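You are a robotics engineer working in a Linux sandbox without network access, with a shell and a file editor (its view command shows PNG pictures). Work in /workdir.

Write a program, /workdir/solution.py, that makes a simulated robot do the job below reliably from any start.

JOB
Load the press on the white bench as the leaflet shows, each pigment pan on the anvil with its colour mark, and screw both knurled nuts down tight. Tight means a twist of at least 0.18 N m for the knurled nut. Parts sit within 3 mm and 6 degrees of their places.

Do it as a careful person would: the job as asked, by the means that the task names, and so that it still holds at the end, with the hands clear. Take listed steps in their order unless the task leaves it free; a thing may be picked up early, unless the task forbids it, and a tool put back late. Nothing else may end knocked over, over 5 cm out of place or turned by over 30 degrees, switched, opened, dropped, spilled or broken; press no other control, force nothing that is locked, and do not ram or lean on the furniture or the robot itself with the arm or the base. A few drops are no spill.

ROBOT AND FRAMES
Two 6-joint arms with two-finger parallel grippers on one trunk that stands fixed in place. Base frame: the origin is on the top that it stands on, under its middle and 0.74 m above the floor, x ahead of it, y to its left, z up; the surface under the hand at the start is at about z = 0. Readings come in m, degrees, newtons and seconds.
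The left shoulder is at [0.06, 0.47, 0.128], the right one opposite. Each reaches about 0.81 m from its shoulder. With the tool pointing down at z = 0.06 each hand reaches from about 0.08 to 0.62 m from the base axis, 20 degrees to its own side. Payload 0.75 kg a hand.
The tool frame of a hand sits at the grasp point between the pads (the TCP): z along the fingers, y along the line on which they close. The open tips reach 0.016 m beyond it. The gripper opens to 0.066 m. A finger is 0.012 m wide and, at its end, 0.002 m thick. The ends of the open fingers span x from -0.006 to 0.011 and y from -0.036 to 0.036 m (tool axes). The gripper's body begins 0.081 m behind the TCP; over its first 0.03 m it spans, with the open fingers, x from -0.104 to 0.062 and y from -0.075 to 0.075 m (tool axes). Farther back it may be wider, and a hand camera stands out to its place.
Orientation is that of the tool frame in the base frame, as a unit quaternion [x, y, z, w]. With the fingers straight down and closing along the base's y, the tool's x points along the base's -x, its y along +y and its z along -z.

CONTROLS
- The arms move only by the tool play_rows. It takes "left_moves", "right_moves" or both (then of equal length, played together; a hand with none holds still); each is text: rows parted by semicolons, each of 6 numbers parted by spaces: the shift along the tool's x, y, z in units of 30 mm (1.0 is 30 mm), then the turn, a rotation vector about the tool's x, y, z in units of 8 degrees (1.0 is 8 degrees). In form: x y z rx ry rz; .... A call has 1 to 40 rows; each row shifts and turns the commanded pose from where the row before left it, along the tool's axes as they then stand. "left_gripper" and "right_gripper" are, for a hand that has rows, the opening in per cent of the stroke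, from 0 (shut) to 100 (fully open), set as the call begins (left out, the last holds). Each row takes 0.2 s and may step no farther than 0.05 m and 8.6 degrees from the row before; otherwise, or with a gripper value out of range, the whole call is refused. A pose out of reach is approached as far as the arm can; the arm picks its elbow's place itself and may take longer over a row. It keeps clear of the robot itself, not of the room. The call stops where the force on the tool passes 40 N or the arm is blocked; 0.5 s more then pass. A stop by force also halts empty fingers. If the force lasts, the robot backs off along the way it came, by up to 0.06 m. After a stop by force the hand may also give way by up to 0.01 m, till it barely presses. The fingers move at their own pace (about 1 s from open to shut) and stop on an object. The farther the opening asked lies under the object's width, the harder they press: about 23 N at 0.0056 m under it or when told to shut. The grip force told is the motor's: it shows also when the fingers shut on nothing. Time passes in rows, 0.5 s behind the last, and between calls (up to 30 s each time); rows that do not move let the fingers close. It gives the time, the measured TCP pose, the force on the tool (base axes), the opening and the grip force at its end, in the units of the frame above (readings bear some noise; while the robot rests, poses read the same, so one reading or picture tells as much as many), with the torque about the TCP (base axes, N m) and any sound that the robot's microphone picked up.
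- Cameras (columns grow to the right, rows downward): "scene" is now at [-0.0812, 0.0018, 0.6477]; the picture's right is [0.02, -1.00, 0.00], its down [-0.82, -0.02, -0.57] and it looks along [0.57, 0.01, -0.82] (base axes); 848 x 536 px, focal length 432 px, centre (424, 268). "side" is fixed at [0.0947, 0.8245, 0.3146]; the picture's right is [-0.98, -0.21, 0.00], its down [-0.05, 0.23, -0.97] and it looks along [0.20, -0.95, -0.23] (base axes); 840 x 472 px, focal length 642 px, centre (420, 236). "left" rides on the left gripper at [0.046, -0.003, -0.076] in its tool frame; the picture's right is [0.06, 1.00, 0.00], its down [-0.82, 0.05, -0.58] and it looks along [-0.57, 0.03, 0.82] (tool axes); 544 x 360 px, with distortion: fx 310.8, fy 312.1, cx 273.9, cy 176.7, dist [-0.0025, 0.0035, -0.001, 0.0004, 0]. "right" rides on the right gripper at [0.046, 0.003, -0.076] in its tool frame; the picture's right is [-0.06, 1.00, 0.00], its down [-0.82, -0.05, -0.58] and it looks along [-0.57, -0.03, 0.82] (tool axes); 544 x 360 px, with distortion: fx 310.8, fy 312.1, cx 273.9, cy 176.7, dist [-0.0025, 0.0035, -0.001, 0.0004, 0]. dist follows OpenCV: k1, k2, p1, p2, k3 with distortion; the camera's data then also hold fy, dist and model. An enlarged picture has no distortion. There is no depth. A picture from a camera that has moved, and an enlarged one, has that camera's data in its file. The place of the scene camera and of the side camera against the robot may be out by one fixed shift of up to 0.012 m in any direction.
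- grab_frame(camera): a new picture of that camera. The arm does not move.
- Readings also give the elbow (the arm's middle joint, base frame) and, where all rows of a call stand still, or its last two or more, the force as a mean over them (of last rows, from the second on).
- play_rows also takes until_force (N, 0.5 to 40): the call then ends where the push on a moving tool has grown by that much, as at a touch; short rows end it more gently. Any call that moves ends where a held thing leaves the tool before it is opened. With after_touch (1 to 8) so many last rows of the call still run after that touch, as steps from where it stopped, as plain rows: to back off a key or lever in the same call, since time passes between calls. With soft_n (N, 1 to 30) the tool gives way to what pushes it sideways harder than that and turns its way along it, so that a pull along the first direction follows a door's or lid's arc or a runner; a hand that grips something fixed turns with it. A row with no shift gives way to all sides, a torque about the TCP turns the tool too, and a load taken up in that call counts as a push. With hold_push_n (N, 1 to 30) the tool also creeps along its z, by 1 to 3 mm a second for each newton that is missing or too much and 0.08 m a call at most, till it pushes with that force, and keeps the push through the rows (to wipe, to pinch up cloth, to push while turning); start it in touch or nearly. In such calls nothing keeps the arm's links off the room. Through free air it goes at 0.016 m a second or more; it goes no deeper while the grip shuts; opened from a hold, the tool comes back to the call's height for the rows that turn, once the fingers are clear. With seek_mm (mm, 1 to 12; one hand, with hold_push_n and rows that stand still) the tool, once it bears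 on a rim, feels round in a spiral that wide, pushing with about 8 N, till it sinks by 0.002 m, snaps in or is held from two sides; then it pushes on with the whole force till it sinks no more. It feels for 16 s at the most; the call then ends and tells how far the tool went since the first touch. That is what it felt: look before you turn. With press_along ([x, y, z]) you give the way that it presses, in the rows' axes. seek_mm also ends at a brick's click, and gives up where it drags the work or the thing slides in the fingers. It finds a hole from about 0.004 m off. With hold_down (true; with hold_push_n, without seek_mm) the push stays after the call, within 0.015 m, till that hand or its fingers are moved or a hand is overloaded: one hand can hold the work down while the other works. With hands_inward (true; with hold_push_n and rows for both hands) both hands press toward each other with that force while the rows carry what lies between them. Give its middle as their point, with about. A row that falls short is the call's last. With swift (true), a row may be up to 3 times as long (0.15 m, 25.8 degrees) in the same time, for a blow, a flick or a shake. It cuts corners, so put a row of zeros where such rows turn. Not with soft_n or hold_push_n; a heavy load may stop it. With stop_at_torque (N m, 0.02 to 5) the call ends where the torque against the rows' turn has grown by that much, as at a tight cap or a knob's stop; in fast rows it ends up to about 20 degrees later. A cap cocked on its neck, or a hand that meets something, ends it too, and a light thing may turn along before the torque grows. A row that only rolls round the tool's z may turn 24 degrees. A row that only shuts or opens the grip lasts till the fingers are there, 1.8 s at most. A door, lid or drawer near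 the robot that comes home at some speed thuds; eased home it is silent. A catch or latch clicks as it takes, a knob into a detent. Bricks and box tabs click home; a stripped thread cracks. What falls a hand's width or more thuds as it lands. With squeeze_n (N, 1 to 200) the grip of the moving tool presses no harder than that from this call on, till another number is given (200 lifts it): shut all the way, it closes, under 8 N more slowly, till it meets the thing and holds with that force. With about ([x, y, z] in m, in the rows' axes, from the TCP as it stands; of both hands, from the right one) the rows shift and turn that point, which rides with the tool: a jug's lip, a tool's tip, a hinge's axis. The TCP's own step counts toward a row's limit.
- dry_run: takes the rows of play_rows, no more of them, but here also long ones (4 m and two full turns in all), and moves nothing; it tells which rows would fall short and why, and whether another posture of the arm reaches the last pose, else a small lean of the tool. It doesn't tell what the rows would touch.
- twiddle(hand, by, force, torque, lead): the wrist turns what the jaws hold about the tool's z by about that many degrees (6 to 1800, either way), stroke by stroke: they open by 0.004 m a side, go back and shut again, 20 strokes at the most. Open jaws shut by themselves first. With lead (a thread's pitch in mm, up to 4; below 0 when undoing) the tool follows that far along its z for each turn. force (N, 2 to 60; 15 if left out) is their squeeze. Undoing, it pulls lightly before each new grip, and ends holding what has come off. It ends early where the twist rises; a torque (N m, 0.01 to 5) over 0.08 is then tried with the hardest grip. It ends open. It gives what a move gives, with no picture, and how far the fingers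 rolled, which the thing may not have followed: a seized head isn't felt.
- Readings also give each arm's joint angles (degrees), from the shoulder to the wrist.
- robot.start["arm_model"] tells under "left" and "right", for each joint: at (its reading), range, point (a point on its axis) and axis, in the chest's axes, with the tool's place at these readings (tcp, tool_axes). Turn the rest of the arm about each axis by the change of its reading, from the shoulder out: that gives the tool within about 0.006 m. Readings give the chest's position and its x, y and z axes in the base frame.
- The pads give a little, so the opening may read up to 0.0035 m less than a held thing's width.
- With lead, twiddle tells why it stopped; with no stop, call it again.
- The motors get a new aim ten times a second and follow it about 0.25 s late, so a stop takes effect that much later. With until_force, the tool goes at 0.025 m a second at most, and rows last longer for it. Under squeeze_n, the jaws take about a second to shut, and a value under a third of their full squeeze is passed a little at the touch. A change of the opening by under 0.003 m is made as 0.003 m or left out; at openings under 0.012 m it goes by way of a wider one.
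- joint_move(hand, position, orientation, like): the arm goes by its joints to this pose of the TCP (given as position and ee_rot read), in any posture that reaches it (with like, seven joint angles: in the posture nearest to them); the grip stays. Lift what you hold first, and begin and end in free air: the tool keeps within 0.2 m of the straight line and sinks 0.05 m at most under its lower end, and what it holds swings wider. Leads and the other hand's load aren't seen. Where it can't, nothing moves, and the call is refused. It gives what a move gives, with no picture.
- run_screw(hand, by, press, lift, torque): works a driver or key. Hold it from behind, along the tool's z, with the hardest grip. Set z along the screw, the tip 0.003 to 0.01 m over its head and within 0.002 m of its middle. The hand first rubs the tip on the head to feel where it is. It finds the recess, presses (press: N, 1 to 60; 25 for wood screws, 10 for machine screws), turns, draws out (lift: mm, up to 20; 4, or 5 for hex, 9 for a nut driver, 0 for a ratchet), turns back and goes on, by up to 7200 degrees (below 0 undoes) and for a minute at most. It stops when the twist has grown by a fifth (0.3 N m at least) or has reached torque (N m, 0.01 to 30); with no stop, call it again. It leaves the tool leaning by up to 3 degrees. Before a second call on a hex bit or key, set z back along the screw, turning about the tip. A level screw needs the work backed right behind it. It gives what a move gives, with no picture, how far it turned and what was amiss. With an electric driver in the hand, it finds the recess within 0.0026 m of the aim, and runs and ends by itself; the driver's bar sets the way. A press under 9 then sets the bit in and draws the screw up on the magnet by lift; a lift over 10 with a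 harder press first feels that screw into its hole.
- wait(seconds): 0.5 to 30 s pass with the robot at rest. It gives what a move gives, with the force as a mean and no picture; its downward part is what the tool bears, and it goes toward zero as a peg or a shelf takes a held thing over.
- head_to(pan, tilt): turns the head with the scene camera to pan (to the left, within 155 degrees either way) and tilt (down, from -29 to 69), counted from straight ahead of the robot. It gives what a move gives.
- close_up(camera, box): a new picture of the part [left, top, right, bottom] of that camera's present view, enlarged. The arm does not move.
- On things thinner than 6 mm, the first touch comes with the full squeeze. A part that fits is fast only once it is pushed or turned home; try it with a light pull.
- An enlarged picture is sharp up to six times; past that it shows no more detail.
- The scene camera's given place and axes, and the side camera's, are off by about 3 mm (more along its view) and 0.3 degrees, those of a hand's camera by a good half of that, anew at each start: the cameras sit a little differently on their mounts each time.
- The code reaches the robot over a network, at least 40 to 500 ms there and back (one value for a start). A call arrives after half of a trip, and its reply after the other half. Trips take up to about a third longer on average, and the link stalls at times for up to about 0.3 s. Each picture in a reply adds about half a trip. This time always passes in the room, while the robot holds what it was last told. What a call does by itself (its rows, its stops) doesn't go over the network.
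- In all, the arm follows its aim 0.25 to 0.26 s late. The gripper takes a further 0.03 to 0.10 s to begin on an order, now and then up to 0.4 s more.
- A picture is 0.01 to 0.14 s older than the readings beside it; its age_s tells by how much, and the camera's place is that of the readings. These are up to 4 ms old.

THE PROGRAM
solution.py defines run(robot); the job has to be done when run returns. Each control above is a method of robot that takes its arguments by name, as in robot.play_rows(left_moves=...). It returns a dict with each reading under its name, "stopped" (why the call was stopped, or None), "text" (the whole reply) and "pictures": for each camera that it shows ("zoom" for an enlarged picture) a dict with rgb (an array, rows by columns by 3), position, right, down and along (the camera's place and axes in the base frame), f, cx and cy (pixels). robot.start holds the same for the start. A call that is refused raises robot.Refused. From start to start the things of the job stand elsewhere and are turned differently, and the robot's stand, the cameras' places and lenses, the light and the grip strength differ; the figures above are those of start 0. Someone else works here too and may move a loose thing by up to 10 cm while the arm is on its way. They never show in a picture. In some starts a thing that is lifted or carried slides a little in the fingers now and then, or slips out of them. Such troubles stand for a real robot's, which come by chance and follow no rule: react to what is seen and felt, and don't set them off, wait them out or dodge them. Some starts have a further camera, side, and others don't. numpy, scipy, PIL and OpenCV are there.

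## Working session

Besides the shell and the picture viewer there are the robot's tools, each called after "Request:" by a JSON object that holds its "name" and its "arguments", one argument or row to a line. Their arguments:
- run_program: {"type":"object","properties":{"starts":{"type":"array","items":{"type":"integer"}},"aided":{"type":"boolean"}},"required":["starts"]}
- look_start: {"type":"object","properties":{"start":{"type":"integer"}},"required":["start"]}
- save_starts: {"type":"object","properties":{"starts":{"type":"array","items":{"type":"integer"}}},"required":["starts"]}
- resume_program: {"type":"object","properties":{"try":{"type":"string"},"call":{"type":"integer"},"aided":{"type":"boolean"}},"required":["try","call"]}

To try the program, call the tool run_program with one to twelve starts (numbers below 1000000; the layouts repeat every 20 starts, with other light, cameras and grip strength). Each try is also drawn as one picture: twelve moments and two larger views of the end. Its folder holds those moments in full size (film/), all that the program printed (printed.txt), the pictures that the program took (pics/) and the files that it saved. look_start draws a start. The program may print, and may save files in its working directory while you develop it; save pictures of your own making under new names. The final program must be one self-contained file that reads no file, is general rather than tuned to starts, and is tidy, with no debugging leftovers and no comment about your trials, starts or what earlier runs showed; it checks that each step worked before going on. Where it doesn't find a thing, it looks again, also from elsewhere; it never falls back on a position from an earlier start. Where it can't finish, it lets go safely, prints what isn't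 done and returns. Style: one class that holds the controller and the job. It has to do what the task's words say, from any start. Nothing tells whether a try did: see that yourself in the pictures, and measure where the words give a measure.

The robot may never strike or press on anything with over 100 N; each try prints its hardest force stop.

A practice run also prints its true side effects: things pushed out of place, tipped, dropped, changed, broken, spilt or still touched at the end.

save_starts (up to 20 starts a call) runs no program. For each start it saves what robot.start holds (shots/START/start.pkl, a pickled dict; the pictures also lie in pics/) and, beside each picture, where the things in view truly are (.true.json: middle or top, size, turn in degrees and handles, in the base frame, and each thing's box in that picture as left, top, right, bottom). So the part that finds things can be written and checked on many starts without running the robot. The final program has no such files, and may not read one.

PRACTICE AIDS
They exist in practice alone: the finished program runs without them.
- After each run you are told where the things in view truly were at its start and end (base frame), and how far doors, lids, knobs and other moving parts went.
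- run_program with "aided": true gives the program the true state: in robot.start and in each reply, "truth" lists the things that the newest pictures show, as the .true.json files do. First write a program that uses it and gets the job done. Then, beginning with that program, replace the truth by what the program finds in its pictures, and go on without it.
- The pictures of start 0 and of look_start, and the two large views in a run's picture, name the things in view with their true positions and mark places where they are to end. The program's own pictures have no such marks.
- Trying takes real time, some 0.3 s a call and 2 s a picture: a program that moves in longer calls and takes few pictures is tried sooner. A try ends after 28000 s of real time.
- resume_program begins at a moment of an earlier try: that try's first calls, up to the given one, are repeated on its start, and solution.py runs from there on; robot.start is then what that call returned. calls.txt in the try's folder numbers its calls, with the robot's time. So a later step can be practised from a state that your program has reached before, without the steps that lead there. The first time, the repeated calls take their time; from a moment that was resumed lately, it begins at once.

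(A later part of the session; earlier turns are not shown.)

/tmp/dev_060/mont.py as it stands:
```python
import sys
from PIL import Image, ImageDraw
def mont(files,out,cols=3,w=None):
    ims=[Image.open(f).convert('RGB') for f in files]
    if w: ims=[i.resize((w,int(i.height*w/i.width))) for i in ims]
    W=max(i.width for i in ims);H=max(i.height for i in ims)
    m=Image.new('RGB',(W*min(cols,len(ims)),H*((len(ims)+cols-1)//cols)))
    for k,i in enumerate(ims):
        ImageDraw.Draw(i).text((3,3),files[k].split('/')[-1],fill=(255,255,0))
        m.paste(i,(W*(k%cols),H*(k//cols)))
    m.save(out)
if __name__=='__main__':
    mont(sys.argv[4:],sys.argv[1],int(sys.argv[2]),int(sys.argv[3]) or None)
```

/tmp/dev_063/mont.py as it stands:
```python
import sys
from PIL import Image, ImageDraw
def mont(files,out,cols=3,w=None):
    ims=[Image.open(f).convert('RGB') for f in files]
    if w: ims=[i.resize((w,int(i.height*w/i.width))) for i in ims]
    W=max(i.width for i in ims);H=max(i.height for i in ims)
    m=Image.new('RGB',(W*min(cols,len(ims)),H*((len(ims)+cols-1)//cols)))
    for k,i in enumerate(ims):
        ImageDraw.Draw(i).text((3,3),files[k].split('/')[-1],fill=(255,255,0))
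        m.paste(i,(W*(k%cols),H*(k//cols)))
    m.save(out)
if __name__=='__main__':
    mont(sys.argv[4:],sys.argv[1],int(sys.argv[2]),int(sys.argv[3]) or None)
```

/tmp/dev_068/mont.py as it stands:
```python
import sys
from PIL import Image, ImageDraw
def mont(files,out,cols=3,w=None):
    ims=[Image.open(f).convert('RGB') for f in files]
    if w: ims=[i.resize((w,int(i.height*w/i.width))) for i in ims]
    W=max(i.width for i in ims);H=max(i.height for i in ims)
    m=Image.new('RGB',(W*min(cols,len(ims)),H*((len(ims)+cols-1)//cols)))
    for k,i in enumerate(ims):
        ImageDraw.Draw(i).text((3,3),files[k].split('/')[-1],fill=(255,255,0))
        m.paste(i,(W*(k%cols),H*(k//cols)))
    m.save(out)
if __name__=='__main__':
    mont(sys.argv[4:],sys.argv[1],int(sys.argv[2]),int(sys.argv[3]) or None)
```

Request:
{"name": "resume_program", "arguments": {
  "try": "runs/063_start24",
  "call": 43
}}

```text
start 24: the program ran to its end; ended at 3737 s after 1247 calls; force stops 0; side effects: none; picture: runs/073_start24/film.png
truly, at the start (base frame, m): three pan press middle [0.22, -0.041, 0.046], turned 144.0 degrees; pan of loose green pigment middle [0.269, 0.169, 0.015], turned -92.0 degrees; die collar middle [0.354, 0.31, 0.015], turned -92.0 degrees; pressing tile middle [0.434, 0.308, 0.014], turned -92.0 degrees; brass plunger middle [0.262, -0.247, 0.021], turned -92.0 degrees; pan of loose purple pigment middle [0.274, 0.313, 0.015], turned -92.0 degrees; die collar middle [0.351, 0.238, 0.015], turned -92.0 degrees; pressing tile middle [0.431, 0.236, 0.014], turned -92.0 degrees; brass plunger middle [0.259, -0.307, 0.021], turned -92.0 degrees; pan of loose orange pigment middle [0.271, 0.241, 0.015], turned -92.0 degrees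; die collar middle [0.349, 0.166, 0.015], turned -92.0 degrees; pressing tile middle [0.429, 0.164, 0.014], turned -92.0 degrees; brass plunger middle [0.257, -0.367, 0.021], turned -92.0 degrees; guide plate middle [0.376, -0.312, 0.022], turned -92.0 degrees; pressure bar middle [0.444, -0.315, 0.018], turned -92.0 degrees; knurled nut middle [0.314, -0.269, 0.012], turned -92.0 degrees
truly, at the end (base frame, m): three pan press middle [0.22, -0.041, 0.046], turned 144.0 degrees; pan of loose green pigment middle [0.261, -0.016, 0.01], turned 65.0 degrees; die collar middle [0.354, 0.31, 0.015], turned -92.0 degrees; pressing tile middle [0.434, 0.308, 0.014], turned -92.0 degrees; brass plunger middle [0.262, -0.247, 0.021], turned -92.0 degrees; pan of loose purple pigment middle [0.274, 0.313, 0.015], turned -92.0 degrees; die collar middle [0.351, 0.238, 0.015], turned -92.0 degrees; pressing tile middle [0.431, 0.236, 0.014], turned -92.0 degrees; brass plunger middle [0.259, -0.307, 0.021], turned -92.0 degrees; pan of loose orange pigment middle [0.271, 0.241, 0.015], turned -92.0 degrees; die collar middle [0.349, 0.166, 0.015], turned -92.0 degrees; pressing tile middle [0.429, 0.164, 0.014], turned -92.0 degrees; brass plunger middle [0.257, -0.367, 0.021], turned -92.0 degrees; guide plate middle [0.376, -0.312, 0.022], turned -92.0 degrees; pressure bar middle [0.444, -0.315, 0.018], turned -92.0 degrees; knurled nut middle [0.314, -0.269, 0.012], turned -92.0 degrees
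Not finished (the left hand is held up). Still to do: pan, pan, pan, collar, collar, collar, tile, tile, tile, plunger, plunger, plunger, guide plate, pressure bar, knurled nut, tightening, knurled nut, tightening, tightening
```

```bash
cd /workdir/dev; for r in ../runs/072_* ../runs/073_*; do echo == $r; python3 sm.py $r 0 3000 'NOTE|SETBACK|STEP|SEATED|PLAN|!!' | cut -c1-130 | head -40; done
```

```text
== ../runs/072_start101
25/210 STEP pan 0.0
30/232 NOTE adopt pan 0.64 fallen
30/232 NOTE found [('pan', [286, 14, 17], 91)]
33/246 NOTE lies pan [289. 14. 15.] tilt 90 on press [-27. 98.] False 
40/271 SETBACK the pan had to be toppled
47/281 NOTE adopt pan 0.66 fallen
47/281 NOTE found [('pan', [295, 4, 15], 62)]
50/296 NOTE lies pan [302. 3. 2.] tilt 36 on press [-11. 92.] False 
50/296 NOTE reopen [-48.0]
50/296 STEP pan -48.0
54/309 NOTE lies pan [239. -73. 23.] tilt 0 on press [-47. 0.] False 
57/313 SEATED pan True [0.5 -0.4 0.2] tilt 0.2
57/313 STEP pan 0.0
61/325 NOTE lies pan [302. 3. 1.] tilt 32 on press [-11. 92.] False 
61/325 PLAN pan 0.0 right cost 3.4 lean 0 rest None 0.3s
68/345 SETBACK the pan is not in sight
109/464 NOTE adopt pan 0.45 fallen
109/464 NOTE found [('pan', [300, 4, 0], 1)]
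113/485 NOTE lies pan [300. 5. 2.] tilt 0 on press [-13. 93.] True 
113/485 PLAN pan 0.0 right cost 1.1 lean 0 rest None 0.2s
142/547 SEATED pan True [-0.3 0.5 -0.1] tilt 0.6
== ../runs/073_start24
23/142 STEP pan -48.0
88/336 NOTE adopt pan 0.46 fallen
88/336 NOTE found [('pan', [567, -191, 11], 32)]
91/344 NOTE lies pan [567. -191. 9.] tilt 43 on press [-375. -85.] False UPTURNED
91/344 NOTE no plan
91/344 SETBACK the pan lies where no hand can take it to its place
140/481 NOTE adopt pan 0.45 fallen
140/481 NOTE found [('pan', [565, 54, 11], 34)]
143/500 SETBACK the pan is not in sight
191/625 NOTE adopt pan 0.47 fallen
191/625 NOTE found [('pan', [254, -12, 17], 82)]
194/648 SETBACK the pan is not in sight
256/858 NOTE adopt pan 0.42 fallen
256/858 NOTE found [('pan', [256, -11, 16], 64)]
260/874 SETBACK the pan is not in sight
337/1141 NOTE adopt pan 0.37 fallen
337/1141 NOTE found [('pan', [255, -12, 17], 83)]
340/1158 SETBACK the pan is not in sight
389/1280 NOTE adopt pan 0.42 fallen
389/1280 NOTE found [('pan', [496, -210, 10], 30)]
392/1294 SETBACK the pan is not in sight
469/1522 NOTE adopt pan 0.36 fallen
469/1522 NOTE found [('pan', [264, 170, 16], 72)]
472/1537 SETBACK the pan is not in sight
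537/1734 NOTE adopt pan 0.44 fallen
537/1734 NOTE found [('pan', [502, -108, 10], 27)]
540/1742 SETBACK the pan is not in sight
600/1915 NOTE adopt pan 0.42 fallen
600/1915 NOTE found [('pan', [372, 166, 10], 30)]
603/1924 SETBACK the pan is not in sight
678/2116 NOTE adopt pan 0.21 fallen
678/2116 NOTE found [('pan', [264, 171, 15], 62)]
681/2129 SETBACK the pan is not in sight
729/2252 NOTE adopt pan 0.48 fallen
729/2252 NOTE found [('pan', [487, 119, 12], 38)]
732/2268 SETBACK the pan is not in sight
795/2444 NOTE adopt pan 0.42 fallen
795/2444 NOTE found [('pan', [504, -91, 10], 28)]
798/2451 SETBACK the pan is not in sight
856/2614 NOTE adopt pan 0.43 fallen
```

```bash
cd /workdir/dev
python3 sm.py ../runs/073_start24 856 3000 'NOTE|SETBACK|STEP|SEATED|PLAN|!!' | cut -c1-130 | head -40; python3 sm.py ../runs/073_start24 191 194 'see pan|err';python3 sm.py ../runs/073_start24 256 260 'see pan|err'; python3 sm.py ../runs/073_start24 337 340 'see pan|err'; ls ../runs/073_start24 | grep "o019\|o025\|o026\|o033\|o034"; python3 mont.py /tmp/m.png 2 700 ../runs/073_start24/o0193.jpg ../runs/073_start24/o0194.jpg ../runs/073_start24/o0259.jpg ../runs/073_start24/o0260.jpg
```

```text
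856/2614 NOTE adopt pan 0.43 fallen
856/2614 NOTE found [('pan', [436, 167, 5], 7)]
859/2621 SETBACK the pan is not in sight
934/2836 NOTE adopt pan 0.08 fallen
934/2836 NOTE found [('pan', [267, 169, 16], 73)]
937/2848 SETBACK the pan is not in sight
989/2988 NOTE adopt pan 0.61 fallen
989/2988 NOTE found [('pan', [275, -26, 28], 28)]
993/3002 SETBACK the pan is not in sight
1070/3233 NOTE adopt pan 0.28 fallen
1070/3233 NOTE found [('pan', [309, -101, 17], 83)]
1073/3247 SETBACK the pan is not in sight
1150/3444 NOTE adopt pan 0.25 fallen
1150/3444 NOTE found [('pan', [209, 104, 13], 44)]
1153/3457 SETBACK the pan is not in sight
1205/3614 NOTE adopt pan 0.49 fallen
1205/3614 NOTE found [('pan', [256, -13, 14], 50)]
1209/3628 NOTE lies pan [254. -19. 9.] tilt 46 on press [-19. -38.] False UPTURNED
1215/3646 SETBACK the right hand is held up
1219/3653 NOTE lies pan [255. -19. 6.] tilt 42 on press [-18. -43.] False UPTURNED
1219/3653 PLAN pan -48.0 left cost 13.3 lean 16 rest [290. 50.] 2.5s
1228/3683 SETBACK the left hand is held up
1233/3697 NOTE lies pan [257. -15. 6.] tilt 42 on press [-18. -44.] False UPTURNED
1233/3697 PLAN pan -48.0 left cost 13.6 lean -8 rest [290. 50.] 2.6s
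1242/3728 SETBACK the left hand is held up
191/625 see pan ok 0.68/60/0z [-0.7 -0.2 0.5 0.1 -0.5 0.] sd [10.1 10.2 10.2 3.2 8. 7.9]
193/648 see pan NO 0.28/59/2 [1.2 -1.2 -1.9 -2.8 4.5 -1.2] sd [10.7 3.9 7.1 2.6 5.4 8.8]
193/648 see pan ok 0.50/65/35 [-6.5 32.1 3.2 -13.7 -11.2 -2.] sd [11.1 7.4 9.5 4. 5.4 8.8]
193/648 err [-3.2 1.5 0.1 -1.6 -0.5 -1.8]
194/648 see pan NO 0.33/66/4z [-7.6 -0.6 3.6 0.3 5.2 -2.1] sd [5. 2.7 3.9 3.2 3.7 8.7]
256/858 see pan NO 0.92/43/0 [-0. -0.1 0.1 -0.6 -0.6 -0.] sd [0.4 0.5 0.8 0.4 0.4 3.]
256/858 see pan ok 0.63/57/0 [4.9 1.6 -3.5 1. -0.5 0.5] sd [10.1 10.2 10.2 4.4 8. 7.3]
259/874 see pan NO 0.35/70/8 [-10.1 2.5 7.4 -8.5 4.1 -6.1] sd [9.5 2.9 7.3 3.8 5.8 7.5]
259/874 see pan NO 0.35/70/4 [-11.2 2.7 8.2 -8.6 4.1 -3.8] sd [10.2 7. 9.3 4.7 5.9 7.6]
260/874 see pan NO 0.24/70/7z [-9.6 2.5 7.1 -11.2 1.3 -7.5] sd [10. 6.7 9.1 4.6 5.8 7.6]
337/1141 see pan ok 0.72/70/0z [-7.2 -2.4 4.3 0. -0.1 0.] sd [10. 10.2 10.2 3.1 8. 7.9]
339/1158 see pan NO 0.27/57/4 [-2.6 -0.1 2.2 -5.8 -0.6 -2.] sd [10.6 3.6 6.5 2.4 5.1 8.8]
339/1158 see pan ok 0.46/50/27 [1.9 -9.2 21.3 -4.5 -25.2 -0.5] sd [10.9 7.3 9.1 3.9 5.2 8.8]
339/1158 err [-1.9 1.7 2.4 -2.1 -0.4 -1.9]
340/1158 see pan NO 0.32/63/15z [-1.7 -0.4 -3.6 -12.4 -5. -16.4] sd [4.5 2.4 3.5 4. 3.6 8.5]
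o0191.jpg
o0193.jpg
o0194.jpg
o0250.jpg
o0252.jpg
o0254.jpg
o0256.jpg
o0259.jpg
o0260.jpg
o0331.jpg
o0337.jpg
o0339.jpg
o0340.jpg
```

View /tmp/m.png

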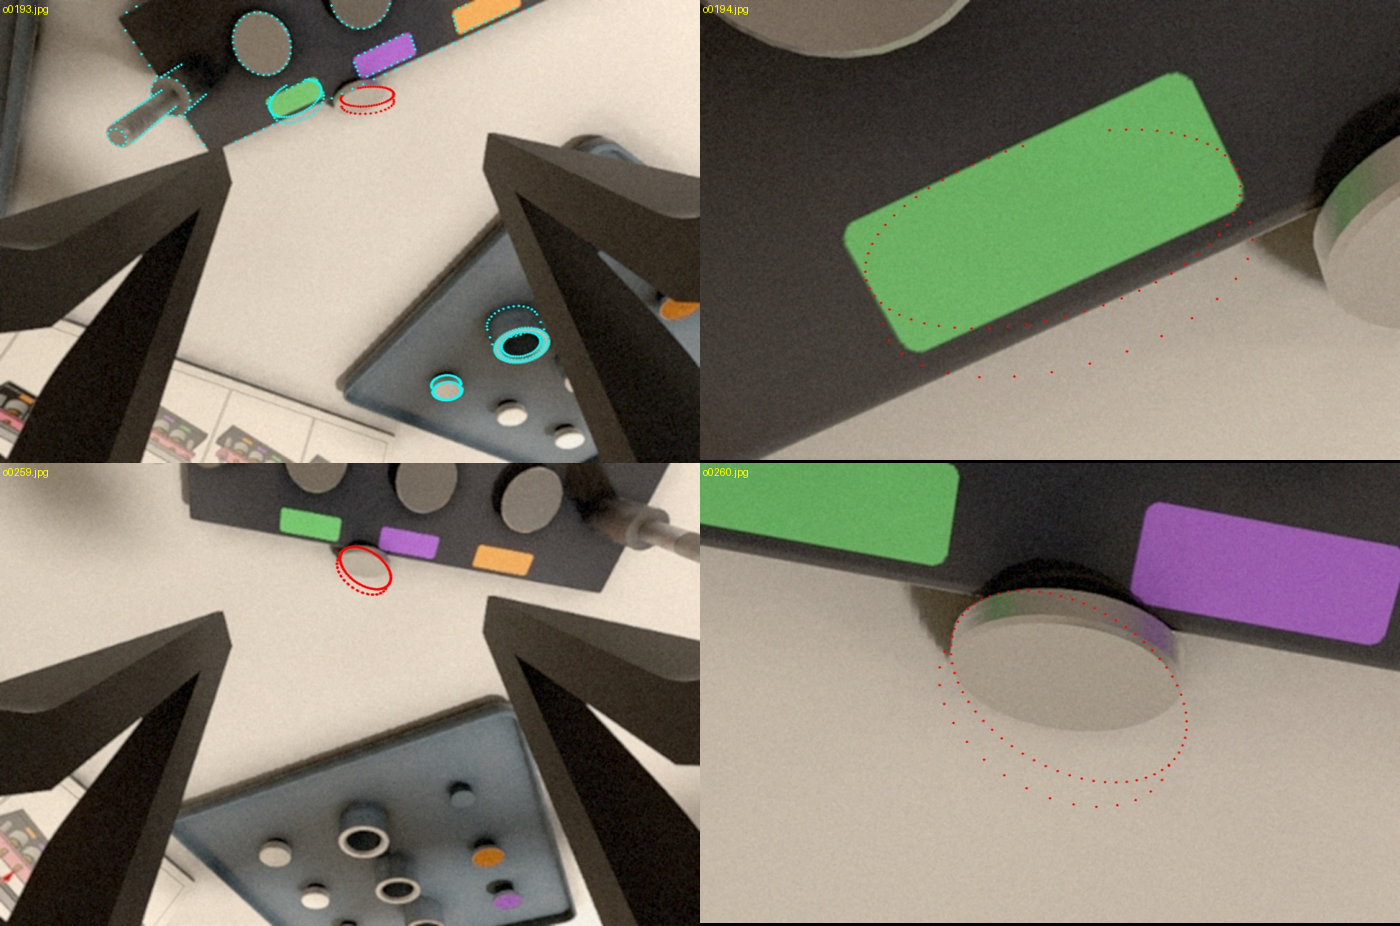

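```bash
cd /workdir/dev; ls; cat build.sh; wc -l p*.py; grep -n "vain_surveys" p*.py
```

```text
an1.py
an2.py
an3.py
an4.py
an5.py
base.py
build.sh
cal.py
debug.py
dr.py
drop.py
dv.py
e1.py
e2.py
e3.py
e4.py
e5.py
e6.py
ed.py
errs.py
first.py
flip.py
flip2.py
fresh.py
g1.py
g2.py
g3.py
kin.py
lose.py
mont.py
multi.py
offline.py
only.py
p1_geom.py
p2_shapes.py
p3_vision.py
p4_hand.py
p5_class.py
p9_run.py
plot.py
res.sh
rp.py
sm.py
t1.py
t10.py
t11.py
t12.py
t13.py
t14.py
t15.py
t16.py
t17.py
t18.py
t19.py
t2.py
t20.py
t21.py
t22.py
t23.py
t24.py
t25.py
t26.py
t27.py
t28.py
t29.py
t3.py
t4.py
t5.py
t6.py
t7.py
t8.py
t9.py
truth.py
vis0.py
#!/bin/sh
# build.sh final | debug [extra.py]
cd /workdir/dev
if [ "$1" = final ]; then cat p[0-9]_*.py > ../solution.py; else cat p[0-9]_*.py debug.py $2 > ../solution.py; fi
python3 -m py_compile ../solution.py && rm -rf ../__pycache__
    94 p1_geom.py
   232 p2_shapes.py
   318 p3_vision.py
   141 p4_hand.py
  1291 p5_class.py
     4 p9_run.py
    16 plot.py
  2096 total
p5_class.py:87:        self.attempts, self.vain_surveys, self.shaken = Counter(), 0, False
p5_class.py:580:        self.surveys, self.vain_surveys = self.surveys + 1, self.vain_surveys + 1
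p5_class.py:603:        self.vain_surveys = 0
p5_class.py:1258:            if self.attempts[kind, slot] > 20 or self.vain_surveys >= 3:
```

```bash
cd /workdir/dev; cat p5_class.py | head -520
```

```text
# ---------------------------------------------------------------- the job

def part(name, width, grip, foot, entry, release, seat, slack, leeway, shade, face):
    """How a kind of part is handled and recognised.

    grip is the height of the finger ends on it; foot, entry, release and seat are the heights of its foot as
    supplied, on entering its slot, when let go and seated. slack is how near it must be brought, leeway how near it
    must be seen afterwards. shade is the colour that shows at the points of its face.
    """
    return Record(name=name, width=width, grip=grip, foot=foot, entry=entry, release=release, seat=seat,
                  slack=slack, leeway=leeway, shade=shade, face=face)


def disc(z, radii):
    return np.vstack([ring(0, z, radius, 12)[:, :3] for radius in radii])


def corners(half, low, high):
    return np.array(list(product((-half, half), (-half, half), (low, high))))


def strip(z):
    return np.array([(x, y, z) for x in (-66, -30, -20, 20, 30, 66) for y in (-7, 0, 7)])


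PARTS = {
    "press": part("press", 72, 0, 0, 0, 0, 0, 0, 0, "dark", strip(BASE_TOP) + (0, 25, 0)),
    "plate": part("guide plate", 36, 1.0, 13, 92, 48, 48, 0.5, 3.0, "tinted", strip(6)),
    "bar": part("pressure bar", 24, 2.0, 13, 92, 66, 66, 0.5, 3.0, "light", strip(10)),
    "collar": part("collar", 38, 13.0, 4, 26, 14, 14, 0.7, 3.0, "light", disc(22, (17,))),
    "pan": part("pan", 26, 1.0, 13, 22, 22, 22, 0.5, 2.1, "tinted", disc(4, (3, 6, 9))),
    "plunger": part("plunger", 12, 13.0, 4, 36, 33, 33, 0.6, 2.9, "brass", disc(8, (0, 5, 9))),
    "tile": part("tile", 25, 3.8, 10, 36, 33, 26, 0.7, 3.8, "light", disc(7, (3, 6, 9))),
    "nut": part("knurled nut", 28.5, 5.0, 4, 92, 84, 84, 0.45, 3.6, "dark", disc(15, (7, 9, 11))),
}
STEPS = ([(kind, x) for kind in ("pan", "collar", "tile", "plunger") for x in ANVILS]
         + [("plate", 0.0), ("bar", 0.0)] + [(kind, x) for x in POSTS for kind in ("nut", "tighten")]
         + [("tighten", POSTS[0])])
# Patches of the bench, as ranges of x and y: where the things are laid out, and beside the trunk.
PATCHES = [((90, 520), ys) for ys in ((60, 500), (-220, 240), (-520, -80))]
NEAR_PATCHES = [((-120, 150), ys) for ys in ((0, 380), (-380, 0))]
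TRUNK = shape([ring(0, 0, 1, 1)], [], [solid(0, 0, 60, 60), solid(0, 0, 700, 35)], 700, 60)
SPARE_OPENING, TRAY_FLOOR, RIM_HEIGHT = 11.0, 4.0, 12.0
LEANS, STEEP_LEANS, LYING = (0, 8, -8, 16, -16, 24, -24), (48, -48, 56, -56, 64, -64, 72, -72), 45.0
# How successive aims differ, along and across the press: on entering a slot, and on the way down the posts.
OFFSETS = ((0, 0), (0, 0), (1, 0), (-1, 0), (0, 1), (0, -1))
SHIFTS = ((0, 0), (1.2, 0), (-1.2, 0), (0, 1), (0, -1), (2, 0.6), (-2, -0.6),
          (0, 0), (2, -0.6), (-2, 0.6), (1, 0), (-1, 0))
# What a match must have: score and visible edges at least, surprise at most.
EXPECTED, STRAYED, INCIDENTAL = (0.42, 20, 55), (0.48, 40, 55), (0.6, 50, 16)
NUT_SEAT, NUT_FREE, PITCH = 76.0, 76.55, 1.25
TIGHT = 0.38  # N m as read, which leaves room for the wrist's friction


def belongs(thing, kind, slot):
    return thing.kind == kind and (kind != "pan" or thing.anvil == slot)


class Setback(Exception):
    """A step did not work out."""


class Lost(Setback):
    """A thing has to be found anew."""

    def __init__(self, thing, what="is not in sight"):
        super().__init__(f"the {thing.part.name} {what}")
        self.thing = thing


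class PressLoader:
    """Keeps one joint estimate of the hands, cameras and things, and works through the leaflet with it."""

    def __init__(self, robot):
        self.robot = robot
        self.frames, self.covariance = [], np.zeros((0, 0))
        self.things, self.press, self.marks, self.steps = [], None, {}, list(STEPS)
        self.shapes, self.nut_heights, self.lost = dict(SHAPES), {}, {}
        self.arms = [self.new_arm(name) for name in ("left", "right")]
        picture = robot.start["pictures"]["scene"]
        stated = make_view(picture).pose
        self.head = self.new_frame(stated, None, spread(7, 7, 0.35, 0.35), reading=stated)
        self.bench, self.untouched, self.suspects, self.refuted = None, None, [], []
        self.heading, self.surveys, self.insertions, self.snags = None, 0, 0, np.zeros((0, 3))
        self.attempts, self.vain_surveys, self.shaken = Counter(), 0, False

    def new_arm(self, name):
        start = self.robot.start
        reading = self.reading(start, name)
        arm = self.new_frame(reading, None, spread(5, 5, 2.5, 2.5), name=name, reading=reading, command=reading,
                             anchors=[], bias=np.zeros(6), opening=start[name + "_grip_width"] * 1000,
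                             links=arm_links(start["arm_model"][name], np.array(start["chest position"]) * 1000),
                             held=None, parked=False, rising=False, wide=make_view(start["pictures"][name]))
        arm.camera = self.new_frame(inv(reading) @ arm.wide.pose, arm, spread(2, 2, 0.3, 0.3))
        return arm

    # ------------------------------------------------------------ the estimate

    def new_frame(self, pose, parent, covariance, **more):
        frame = Record(pose=pose, parent=parent, cells=slice(len(self.covariance), len(self.covariance) + 6), **more)
        self.frames.append(frame)
        self.covariance = np.pad(self.covariance, (0, 6))
        self.loosen(frame, covariance)
        return frame

    def loosen(self, frame, covariance):
        self.covariance[frame.cells, frame.cells] += covariance

    def attach(self, frame, parent, pose, covariance):
        """Makes a frame ride on a parent from now on; the covariance is given in the frame's own axes."""
        frame.parent, frame.pose = parent, pose
        self.covariance[frame.cells], self.covariance[:, frame.cells] = 0, 0
        axes = np.kron(np.eye(2), pose[:3, :3])
        self.loosen(frame, axes @ covariance @ axes.T)

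    def equate(self, frame, source):
        """Gives a frame the pose and the very same error as another one."""
        frame.pose, frame.reading = source.pose, source.reading
        self.covariance[frame.cells] = self.covariance[source.cells]
        self.covariance[:, frame.cells] = self.covariance[:, source.cells]

    def recall(self, arm):
        """An arm's error goes with its posture, so it is much as it was for the nearest earlier picture."""
        def apart(anchor):
            gone = twist_between(anchor.reading, reading)
            return 0.012 * norm(gone[:3]) + 0.025 * np.degrees(norm(gone[3:]))

        reading, anchor = arm.reading, None
        if arm.anchors:
            anchor = min(arm.anchors, key=apart)
            self.equate(arm, anchor)
            self.follow(arm, reading)
            shift = min(0.15 + apart(anchor), 3)
            self.loosen(arm, spread(shift, 0.7 * shift, 0.29 * shift, 0.2 * shift))
        if anchor is None or apart(anchor) > 0.4:
            anchor = self.new_frame(arm.pose, None, 0)
            arm.anchors.append(anchor)
        self.equate(anchor, arm)

    def where(self, frame):
        return np.eye(4) if frame is None else self.where(frame.parent) @ frame.pose

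    def relation(self, camera, frame):
        """The frame as the camera should see it, with that pose's derivative and covariance."""
        pose = self.where(frame)
        slope = np.zeros((6, len(self.covariance)))
        for link, sign in ((frame, 1), (camera, -1)):
            while link is not None:
                axes = pose[:3, :3].T @ self.where(link.parent)[:3, :3]
                lever = (inv(pose) @ self.where(link))[:3, 3]
                slope[:, link.cells] += sign * np.block([[axes, np.cross(lever, axes.T).T], [0 * axes, axes]])
                link = link.parent
        return inv(self.where(camera)) @ pose, slope, slope @ self.covariance @ slope.T

    def covers(self, camera, thing):
        """The other things that may hide some of this one, as the camera sees them."""
        back = inv(self.where(camera))
        centre = (back @ self.where(thing))[:3, 3]
        found = self.nuts_on(back @ thing.pose) if thing is self.press else []
        for other in self.things:
            pose = back @ self.where(other)
            apart = norm(np.cross(pose[:3, 3], centre)) / norm(centre)
            if other is not thing and apart < other.body.radius + other.body.height + thing.body.radius + 20:
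                found.append((other.body, pose))
        return found

    def nuts_on(self, press_pose):
        return [(SHAPES["nut"], press_pose @ standing(slot, 0, self.nut_height(slot))) for slot in self.nut_heights]

    def observe(self, camera, view, frame, body, covers=(), demands=EXPECTED):
        """Matches a shape in a picture; a good match corrects the whole estimate."""
        guess, slope, covariance = self.relation(camera, frame)
        covariance += doubt(view, body, guess)
        found = fit(view, body, guess, covariance, covers)
        if found.score < demands[0] * body.clear or found.seen < demands[1] or found.surprise > demands[2]:
            return False
        gain = self.covariance @ slope.T @ inv(covariance)
        change = gain @ step_of(inv(guess) @ found.pose)
        self.covariance -= gain @ (covariance - inv(inv(covariance) + found.information)) @ gain.T
        self.covariance = (self.covariance + self.covariance.T) / 2
        for each in self.frames:
            each.pose = moved(each.pose, change[each.cells])
        return True

    def sees(self, camera, view, thing, demands=EXPECTED):
        return self.observe(camera, view, thing, thing.body, self.covers(camera, thing), demands)

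    @staticmethod
    def follow(frame, reading):
        """Carries a frame along with its reading, whose error is taken to stay as it was."""
        frame.pose = rigid(frame.pose[:3, :3] @ frame.reading[:3, :3].T @ reading[:3, :3],
                           frame.pose[:3, 3] + reading[:3, 3] - frame.reading[:3, 3])
        frame.reading = reading

    # ------------------------------------------------------------ moving

    @staticmethod
    def reading(reply, name):
        rotation = Rotation.from_quat(reply[name + "_ee_rot"]).as_matrix()
        return rigid(rotation, np.array(reply[name + "_position"]) * 1000)

    def note(self, reply):
        for arm in self.arms:
            self.follow(arm, self.reading(reply, arm.name))
            arm.opening = reply[arm.name + "_grip_width"] * 1000
            arm.twist = -np.dot(reply[arm.name + "_ft_torque"], arm.reading[:3, 2])
        return reply

    @staticmethod
    def as_read(arm, pose):
        """What the arm would read with its hand truly at that pose."""
        return rigid(arm.reading[:3, :3] @ arm.pose[:3, :3].T @ pose[:3, :3],
                     pose[:3, 3] + arm.reading[:3, 3] - arm.pose[:3, 3])

    def play(self, arm, commands, opening=None, **options):
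        """Plays commanded poses as rows; tells whether all of them ran."""
        poses = [arm.command]
        for command in commands:
            poses += straight(poses[-1], command, 45)
        rows = [step_of(inv(a) @ b) / np.repeat([30, np.radians(8)], 3) for a, b in zip(poses, poses[1:])]
        if opening is not None:
            options[arm.name + "_gripper"] = float(np.clip(100 * opening / FULL_OPENING, 0, 100))
        arm.parked = False
        for first in range(0, len(rows), 40):
            options[arm.name + "_moves"] = ";".join(" ".join(f"{v:.5f}" for v in row) for row in rows[first:first + 40])
            reply = self.note(self.robot.play_rows(**options))
            if reply["stopped"] or any("out of reach" in key for key in reply):
                arm.command, arm.bias = arm.reading, np.zeros(6)
                return False
        arm.command = poses[-1]
        return True

    def move(self, arm, poses, opening=None, **options):
        """Takes the hand through true poses; tells whether it got through."""
        return self.play(arm, self.commands_for(arm, poses + poses[-1:]), opening, **options)

    def commands_for(self, arm, poses):
        """Commands for true poses; where the hand turns from sinking to rising or back, so does the joints' lead."""
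        commands, last = [], arm.pose
        for pose in poses:
            climb = pose[2, 3] - last[2, 3]
            if abs(climb) > 0.9 and (climb > 0) != arm.rising:
                arm.rising = climb > 0
                commands.append(led(arm.links, self.aim(arm, last), UP if arm.rising else DOWN))
            commands.append(led(arm.links, self.aim(arm, pose), UP if arm.rising else DOWN))
            last = pose
        return commands

    def aim(self, arm, pose):
        """What to command for a true pose, with the bias that earlier misses have built up."""
        return moved(within_reach(arm.links, self.as_read(arm, pose), LEAST_BEND), arm.bias)

    def approach(self, arm, goal, lift=12.0):
        """Comes to a pose from above, so that the joints' friction acts alike each time."""
        height = arm.pose[2, 3] - goal[2, 3]
        poses = [raised(goal, h) for h in np.arange(height, lift + 5, -12)]
        if norm(arm.pose[:2, 3] - goal[:2, 3]) > 6:
            top = raised(arm.pose, max(0, lift - height))
            poses = [top] + straight(top, raised(goal, max(height, lift)), 15) + poses
        commands, aim = self.commands_for(arm, poses), self.aim(arm, goal)
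        commands += [led(arm.links, aim, UP, lift)] * 2
        commands += [led(arm.links, aim, DOWN, share * lift) for share in (0.95, 0.65, 0.4, 0.2, 0.08, 0, 0)]
        arm.rising = False
        self.play(arm, commands)

    def set_grip(self, arm, opening):
        for _ in range(3):
            if self.play(arm, [arm.command] * 3, opening):
                return

    def comfortable(self, arm, pose):
        """The pose, drawn in and tilted up as far as the elbow and the wrist need it."""
        read = self.as_read(arm, pose)
        near = within_reach(arm.links, read, EASY_BEND - 3)
        excess = max(posture(arm.links, near)[1] - MOST_PITCH, 0)
        return swing(arm.links, shifted(pose, (near - read)[:3, 3]), (0, 0, 0, excess))

    def route(self, arm, goal):
        """Up, across and down, high enough to clear the press where it lies near the way."""
        start, floor = arm.pose, 70.0
        hang = TIP_Z + (arm.held.part.grip + 3 if arm.held else 0)
        if self.press is None:
            floor = 150.0
        else:
            way = np.linspace(start[:3, 3], goal[:3, 3], 30) * (1, 1, 0)
            nearest = distance_to(apply(inv(self.press.pose), way), self.press.body.solids).min()
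            if nearest < (125 if arm.held and not arm.held.body.round else 90):
                floor = POST_TOP + (28 if ("bar", 0.0) in self.steps else 40)
        level = max(start[2, 3], goal[2, 3], floor + hang)
        first, last = raised(start, level - start[2, 3]), raised(goal, level - goal[2, 3])
        stride = 22 if arm.held else 35
        poses = (straight(start, first, 15) + [first] + swung(arm.links, first, last, stride) + [last]
                 + straight(last, goal, 15))
        return [self.comfortable(arm, pose) for pose in poses]

    def travel(self, arm, goal, opening=None):
        for _ in range(4):
            arm.command, arm.bias = moved(arm.command, -0.3 * arm.bias), np.zeros(6)
            arrived = self.move(arm, self.route(arm, goal), opening)
            self.check_hold(arm)
            if arrived:
                return
        raise Setback(f"the {arm.name} arm is stopped on its way")

    def park(self, arm):
        if not arm.parked:
            side = np.sign(arm.links.shoulder[1])
            grip = inv(arm.held.pose) if arm.held else holding(0, 0)
            self.travel(arm, standing(260, 390 * side, 225, -0.38 * side) @ grip)
            arm.parked = True

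    def park_others(self, arm):
        for other in self.arms:
            if other is not arm:
                self.park(other)

    @staticmethod
    def miss(arm, goal):
        """What the finger ends lack to their goal, as a twist."""
        tip = rigid(None, (TIP_MIDDLE, 0, TIP_Z))
        return twist_between(arm.pose @ tip, goal @ tip)

    def correct(self, arm, goal, gains):
        limits = np.repeat([15, 0.08], 3)
        arm.bias = np.clip(arm.bias + gains * twist_between(arm.pose, goal), -limits, limits)

    def settle(self, arm, goal, sideways, upward, yaw=2.0, tries=15):
        """Approaches a pose again and again, each time allowing for the last miss."""
        if_free = -np.inf
        for attempt in range(tries):
            self.approach(arm, goal)
            self.check_hold(arm)
            miss, gain = self.miss(arm, goal), max(0.9 - 0.25 * attempt, 0.35)
            worst = max(norm(miss[:2]) / sideways, abs(miss[2]) / upward,
                        np.degrees(norm(miss[3:5])) / 1.2, np.degrees(abs(miss[5])) / yaw)
            if worst < 1 + 0.13 * max(0, attempt - 4):
                return
            high = miss[2] < -max(upward, 1.5)
            if high and miss[2] < if_free - 4:
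                ends = [on_finger((TIP_MIDDLE, 1, TIP_Z), side, arm.opening) for side in (-1, 1)]
                self.snags = np.vstack([self.snags] + [apply(raised(arm.pose, -depth), ends) for depth in range(25)])
                raise Setback(f"the {arm.name} hand is held up")
            if_free = max(if_free, miss[2]) - gain * miss[2] if high else -np.inf
            self.correct(arm, goal, gain)
        if worst > 3:
            raise Setback(f"the {arm.name} hand does not come to its place")

    def lower(self, arm, goal, stride, push=6.0, steering=0.4):
        """Goes down to a pose in short steps until it is there or held up; gives the height that is left."""
        level = height = -self.miss(arm, goal)[2]
        while height > 0.4 and height - level < (2.5 if height < 1.5 else push):
            self.correct(arm, raised(goal, height), steering * np.array([1, 1, 0, 1, 1, 1]))
            step = min(stride, max(height, 1.0))
            level, arm.rising = level - step, False
            aims = [self.aim(arm, raised(goal, level + share * step)) for share in (0.5, 0, 0)]
            going = self.play(arm, [led(arm.links, aim, DOWN) for aim in aims])
            height = -self.miss(arm, goal)[2]
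            if not going:
                break
        return height

    def rise(self, arm, height):
        """Lifts what the hand holds, or draws the empty hand back along its fingers."""
        top = raised(arm.pose, height) if arm.held else arm.pose @ standing(z=-height)
        self.move(arm, [self.comfortable(arm, pose) for pose in straight(arm.pose, top, 8)])

    # ------------------------------------------------------------ looking

    def enlarged(self, name, wide, camera, points):
        """A close-up of the part of the present view that holds these points."""
        pixels = project(wide, apply(inv(self.where(camera)), points))
        low, high = np.clip(pixels.min(0), 0, wide.size - 40), np.clip(pixels.max(0), 40, wide.size)
        box = [int(v) for v in np.r_[low, np.maximum(high, low + 40)]]
        return make_view(self.robot.close_up(camera=name, box=box)["pictures"]["zoom"])

    def photograph(self, arm, points=None):
        self.recall(arm)
        if points is not None:
            return self.enlarged(arm.name, arm.wide, arm.camera, points)
        arm.wide = make_view(self.robot.grab_frame(camera=arm.name)["pictures"][arm.name])
        return arm.wide

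    def hand_view(self, arm, points=None):
        view = self.photograph(arm, points)
        mask_fingers(view, inv(arm.camera.pose), arm.opening)
        return view

    def find_fingers(self, arm):
        """Refines how the camera sits on the hand, from the dark fingers against the brightest of some backgrounds."""
        start, brightest = arm.pose, 0
        for count, turn in enumerate((0, 40, -40, 80, -80)):
            self.travel(arm, standing(*start[:3, 3], np.radians(turn)) @ rigid(start[:3, :3]))
            picture = self.robot.grab_frame(camera=arm.name)["pictures"][arm.name]
            brightest = np.maximum(brightest, picture["rgb"])
            view, fingers = make_view(dict(picture, rgb=brightest)), fingers_shape(arm.opening)
            if count > 1 and self.observe(arm.camera, view, arm, fingers, (), (1.0 - 0.1 * count, 50, 60)):
                return

    def close_view(self, arm, thing):
        """An enlarged picture of a round thing, or else a whole one."""
        if not thing.body.round:
            return self.hand_view(arm)
        return self.hand_view(arm, apply(self.where(thing), corners(thing.body.radius + 7, 0, thing.body.height)))

    def shows(self, arm, view, thing):
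        """Whether so much of a thing should be in a picture that it cannot be missed."""
        pose = self.relation(arm.camera, thing)[0]
        return traced(view, thing.body, pose, self.covers(arm.camera, thing)).weights.sum() > 45

    def look(self, arm, thing):
        """Measures a thing and the things around it from the hand's camera."""
        view = self.hand_view(arm)
        if not self.sees(arm.camera, view, thing) and (thing is not self.press or self.shows(arm, view, thing)):
            self.loosen(thing, spread(6, 2, 0, 3))
            self.loosen(arm, spread(1.5, 1.5, 0.7, 0.7))
            demands = STRAYED if thing is self.press else EXPECTED
            if not (self.sees(arm.camera, view, thing, demands)
                    or self.sees(arm.camera, self.close_view(arm, thing), thing, demands)):
                raise Lost(thing)
        self.look_around(arm, view, thing)

    def look_around(self, arm, view, thing=None):
        eye = self.where(arm.camera)[:3, 3]
        for other in sorted(self.things, key=lambda t: norm(self.where(t)[:3, 3] - eye))[:8]:
            if other is not thing and other.parent is None:
                self.sees(arm.camera, view, other, INCIDENTAL)
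        return view

    def look_closely(self, arm, thing):
        if not self.sees(arm.camera, self.close_view(arm, thing), thing):
            self.look(arm, thing)

    def measure_held(self, arm):
        """Measures how the thing sits in the fingers, in which it may have slid; tells whether all seems well."""
        view = self.close_view(arm, arm.held)
        for shift, turn in ((0.5, 1.0), (3, 8)):
            self.loosen(arm.held, np.diag(np.r_[shift, 0.05, shift, np.radians([0.2, turn, 0.1])] ** 2))
            if self.sees(arm.camera, view, arm.held) or not self.shows(arm, view, arm.held):
                return True
        return False

    def check_hold(self, arm):
        thing = arm.held
        if thing and arm.opening < 0.3 * thing.part.width:
            self.let_go(arm)
            self.shaken = bool(self.bare_pans())
            raise Lost(thing, "has slipped out of the fingers")

    @staticmethod
    def flat_guesses(eye, view, kind, body):
        """Where in a picture a part of this kind may be standing on the bench or in a tray."""
        ray = eye[:3, :3] @ np.r_[(view.size / 2 - view.centre) / view.focal, 1]
        middle = eye[:3, 3] - ray * eye[2, 3] / ray[2]
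        turns = (0,) if body.round else np.radians(np.arange(0, 360 if kind == "press" else 180, 2.5))
        plane = inv(eye) @ standing(middle[0], middle[1], PARTS[kind].foot)
        return [pose for _, pose in search(view, body, plane, 290, turns, 7 if body.round else 2)]

    def fallen_guesses(self, eye, view, kind, body):
        """Where a lost part may be lying aslant: a round one where the bench has changed, a long one on the press."""
        found, centres, radii, depths, count = [], self.suspects, (9, 25) if is_disc(body) else (25,), (0,), 4
        if not body.round:
            centres, radii, depths, count = [apply(self.press.pose, (0, 0, 45))], [110], np.linspace(-0.12, 0.12, 9), 16
            found = self.flat_guesses(eye, view, kind, body)
        for centre, radius in product(centres, radii):
            if (np.abs(project(view, apply(inv(eye), centre)) / view.size - 0.5) < 0.45).all():
                poses = [inv(eye) @ shifted(attitude, centre + depth * (eye[:3, 3] - centre))
                         for attitude in attitudes(body, yaw_of(self.lost[kind])) for depth in depths]
                poses = [pose for pose in poses if not is_edge_on(body, pose)]
                found += [pose for _, pose in rummage(view, body, poses, radius, 2)[:count]]
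        return found

    def sighting(self, camera, view, kind, shapes, fallen, guess):
        """How well a part of this kind, at about the guessed pose, explains a picture."""
        body, expected, eye, seen = shapes[kind], PARTS[kind], self.where(camera), guess
        upturned = shapes is UPTURNED_SHAPES
        for _ in range(2 + fallen):
            covers = self.nuts_on(seen) if kind == "press" else ()
            prior = (guess, spread(12, 12, 12, 4)) if fallen else (seen, spread(3, 5, 1, 3))
            match = refine(view, body, seen, *prior, covers)
            seen = match.pose
        pose, towards = eye @ seen, inv(seen)[:3, 3]
        if not fallen:
            ray = pose[:3, 3] - eye[:3, 3]
            pose = standing(*(eye[:3, 3] + ray * (expected.foot - eye[2, 3]) / ray[2]), yaw_of(pose))
        lying = tilt_of(pose) > LYING
        if lying and not body.round or is_edge_on(body, seen):
            return None
        colour, mottle = colour_at(view, seen, flank(body, towards) if lying and body.walls else expected.face)
        shade = "light" if upturned else expected.shade
        suits = shade in shades(colour, None if lying else mottle) or kind == "press" and len(self.steps) < len(STEPS)
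        whole = match.seen / shown(body, level_edges(body, towards), seen, covers)[:, 10].sum()
        if not (match.score > 0.45 and whole > 0.7 and suits and is_on_bench(pose[:3, 3])):
            return None
        doubts = (fallen or upturned) + (lying and is_disc(body) and shade == "light")
        doubts += sum(norm((pose - other)[:3, 3]) < 15 for other in self.refuted)
        return Record(score=match.score * min(whole, 1) - 0.12 * doubts, pose=pose, fallen=fallen, upturned=upturned,
                      colour=colour, camera=camera, view=view)

    def sightings(self, pictures, kind):
        """Everything in these pictures that looks like a part of this kind, the best first."""
        ways, found = [(self.shapes, False)], []
        if kind in self.lost and self.press:
            ways += [(FALLEN_SHAPES, True)] + [(UPTURNED_SHAPES, False), (UPTURNED_SHAPES, True)] * (kind == "pan")
        for (camera, view), (shapes, fallen) in product(pictures, ways):
            guesses = self.fallen_guesses if fallen else self.flat_guesses
            found += [self.sighting(camera, view, kind, shapes, fallen, guess)
                      for guess in guesses(self.where(camera), view, kind, shapes[kind])]
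        return sorted(filter(None, found), key=lambda each: -each.score)

    def overlook(self, place):
        """Takes the nearer free hand to where it has a good view of a place, and tells which one that is."""
        arm = min(self.arms, key=lambda a: (a.held is not None, norm(place[:2, 3] - a.links.shoulder[:2])))
        self.park_others(arm)
        heading = bearing(arm.links, place[:3, 3]) + (0.6, -0.6, 0)[self.surveys % 3]
        self.travel(arm, standing(*place[:2, 3], POST_TOP + 40, heading) @ standing(-20) @ holding(0, 0), FULL_OPENING)
        return arm

    def viewpoints(self):
```

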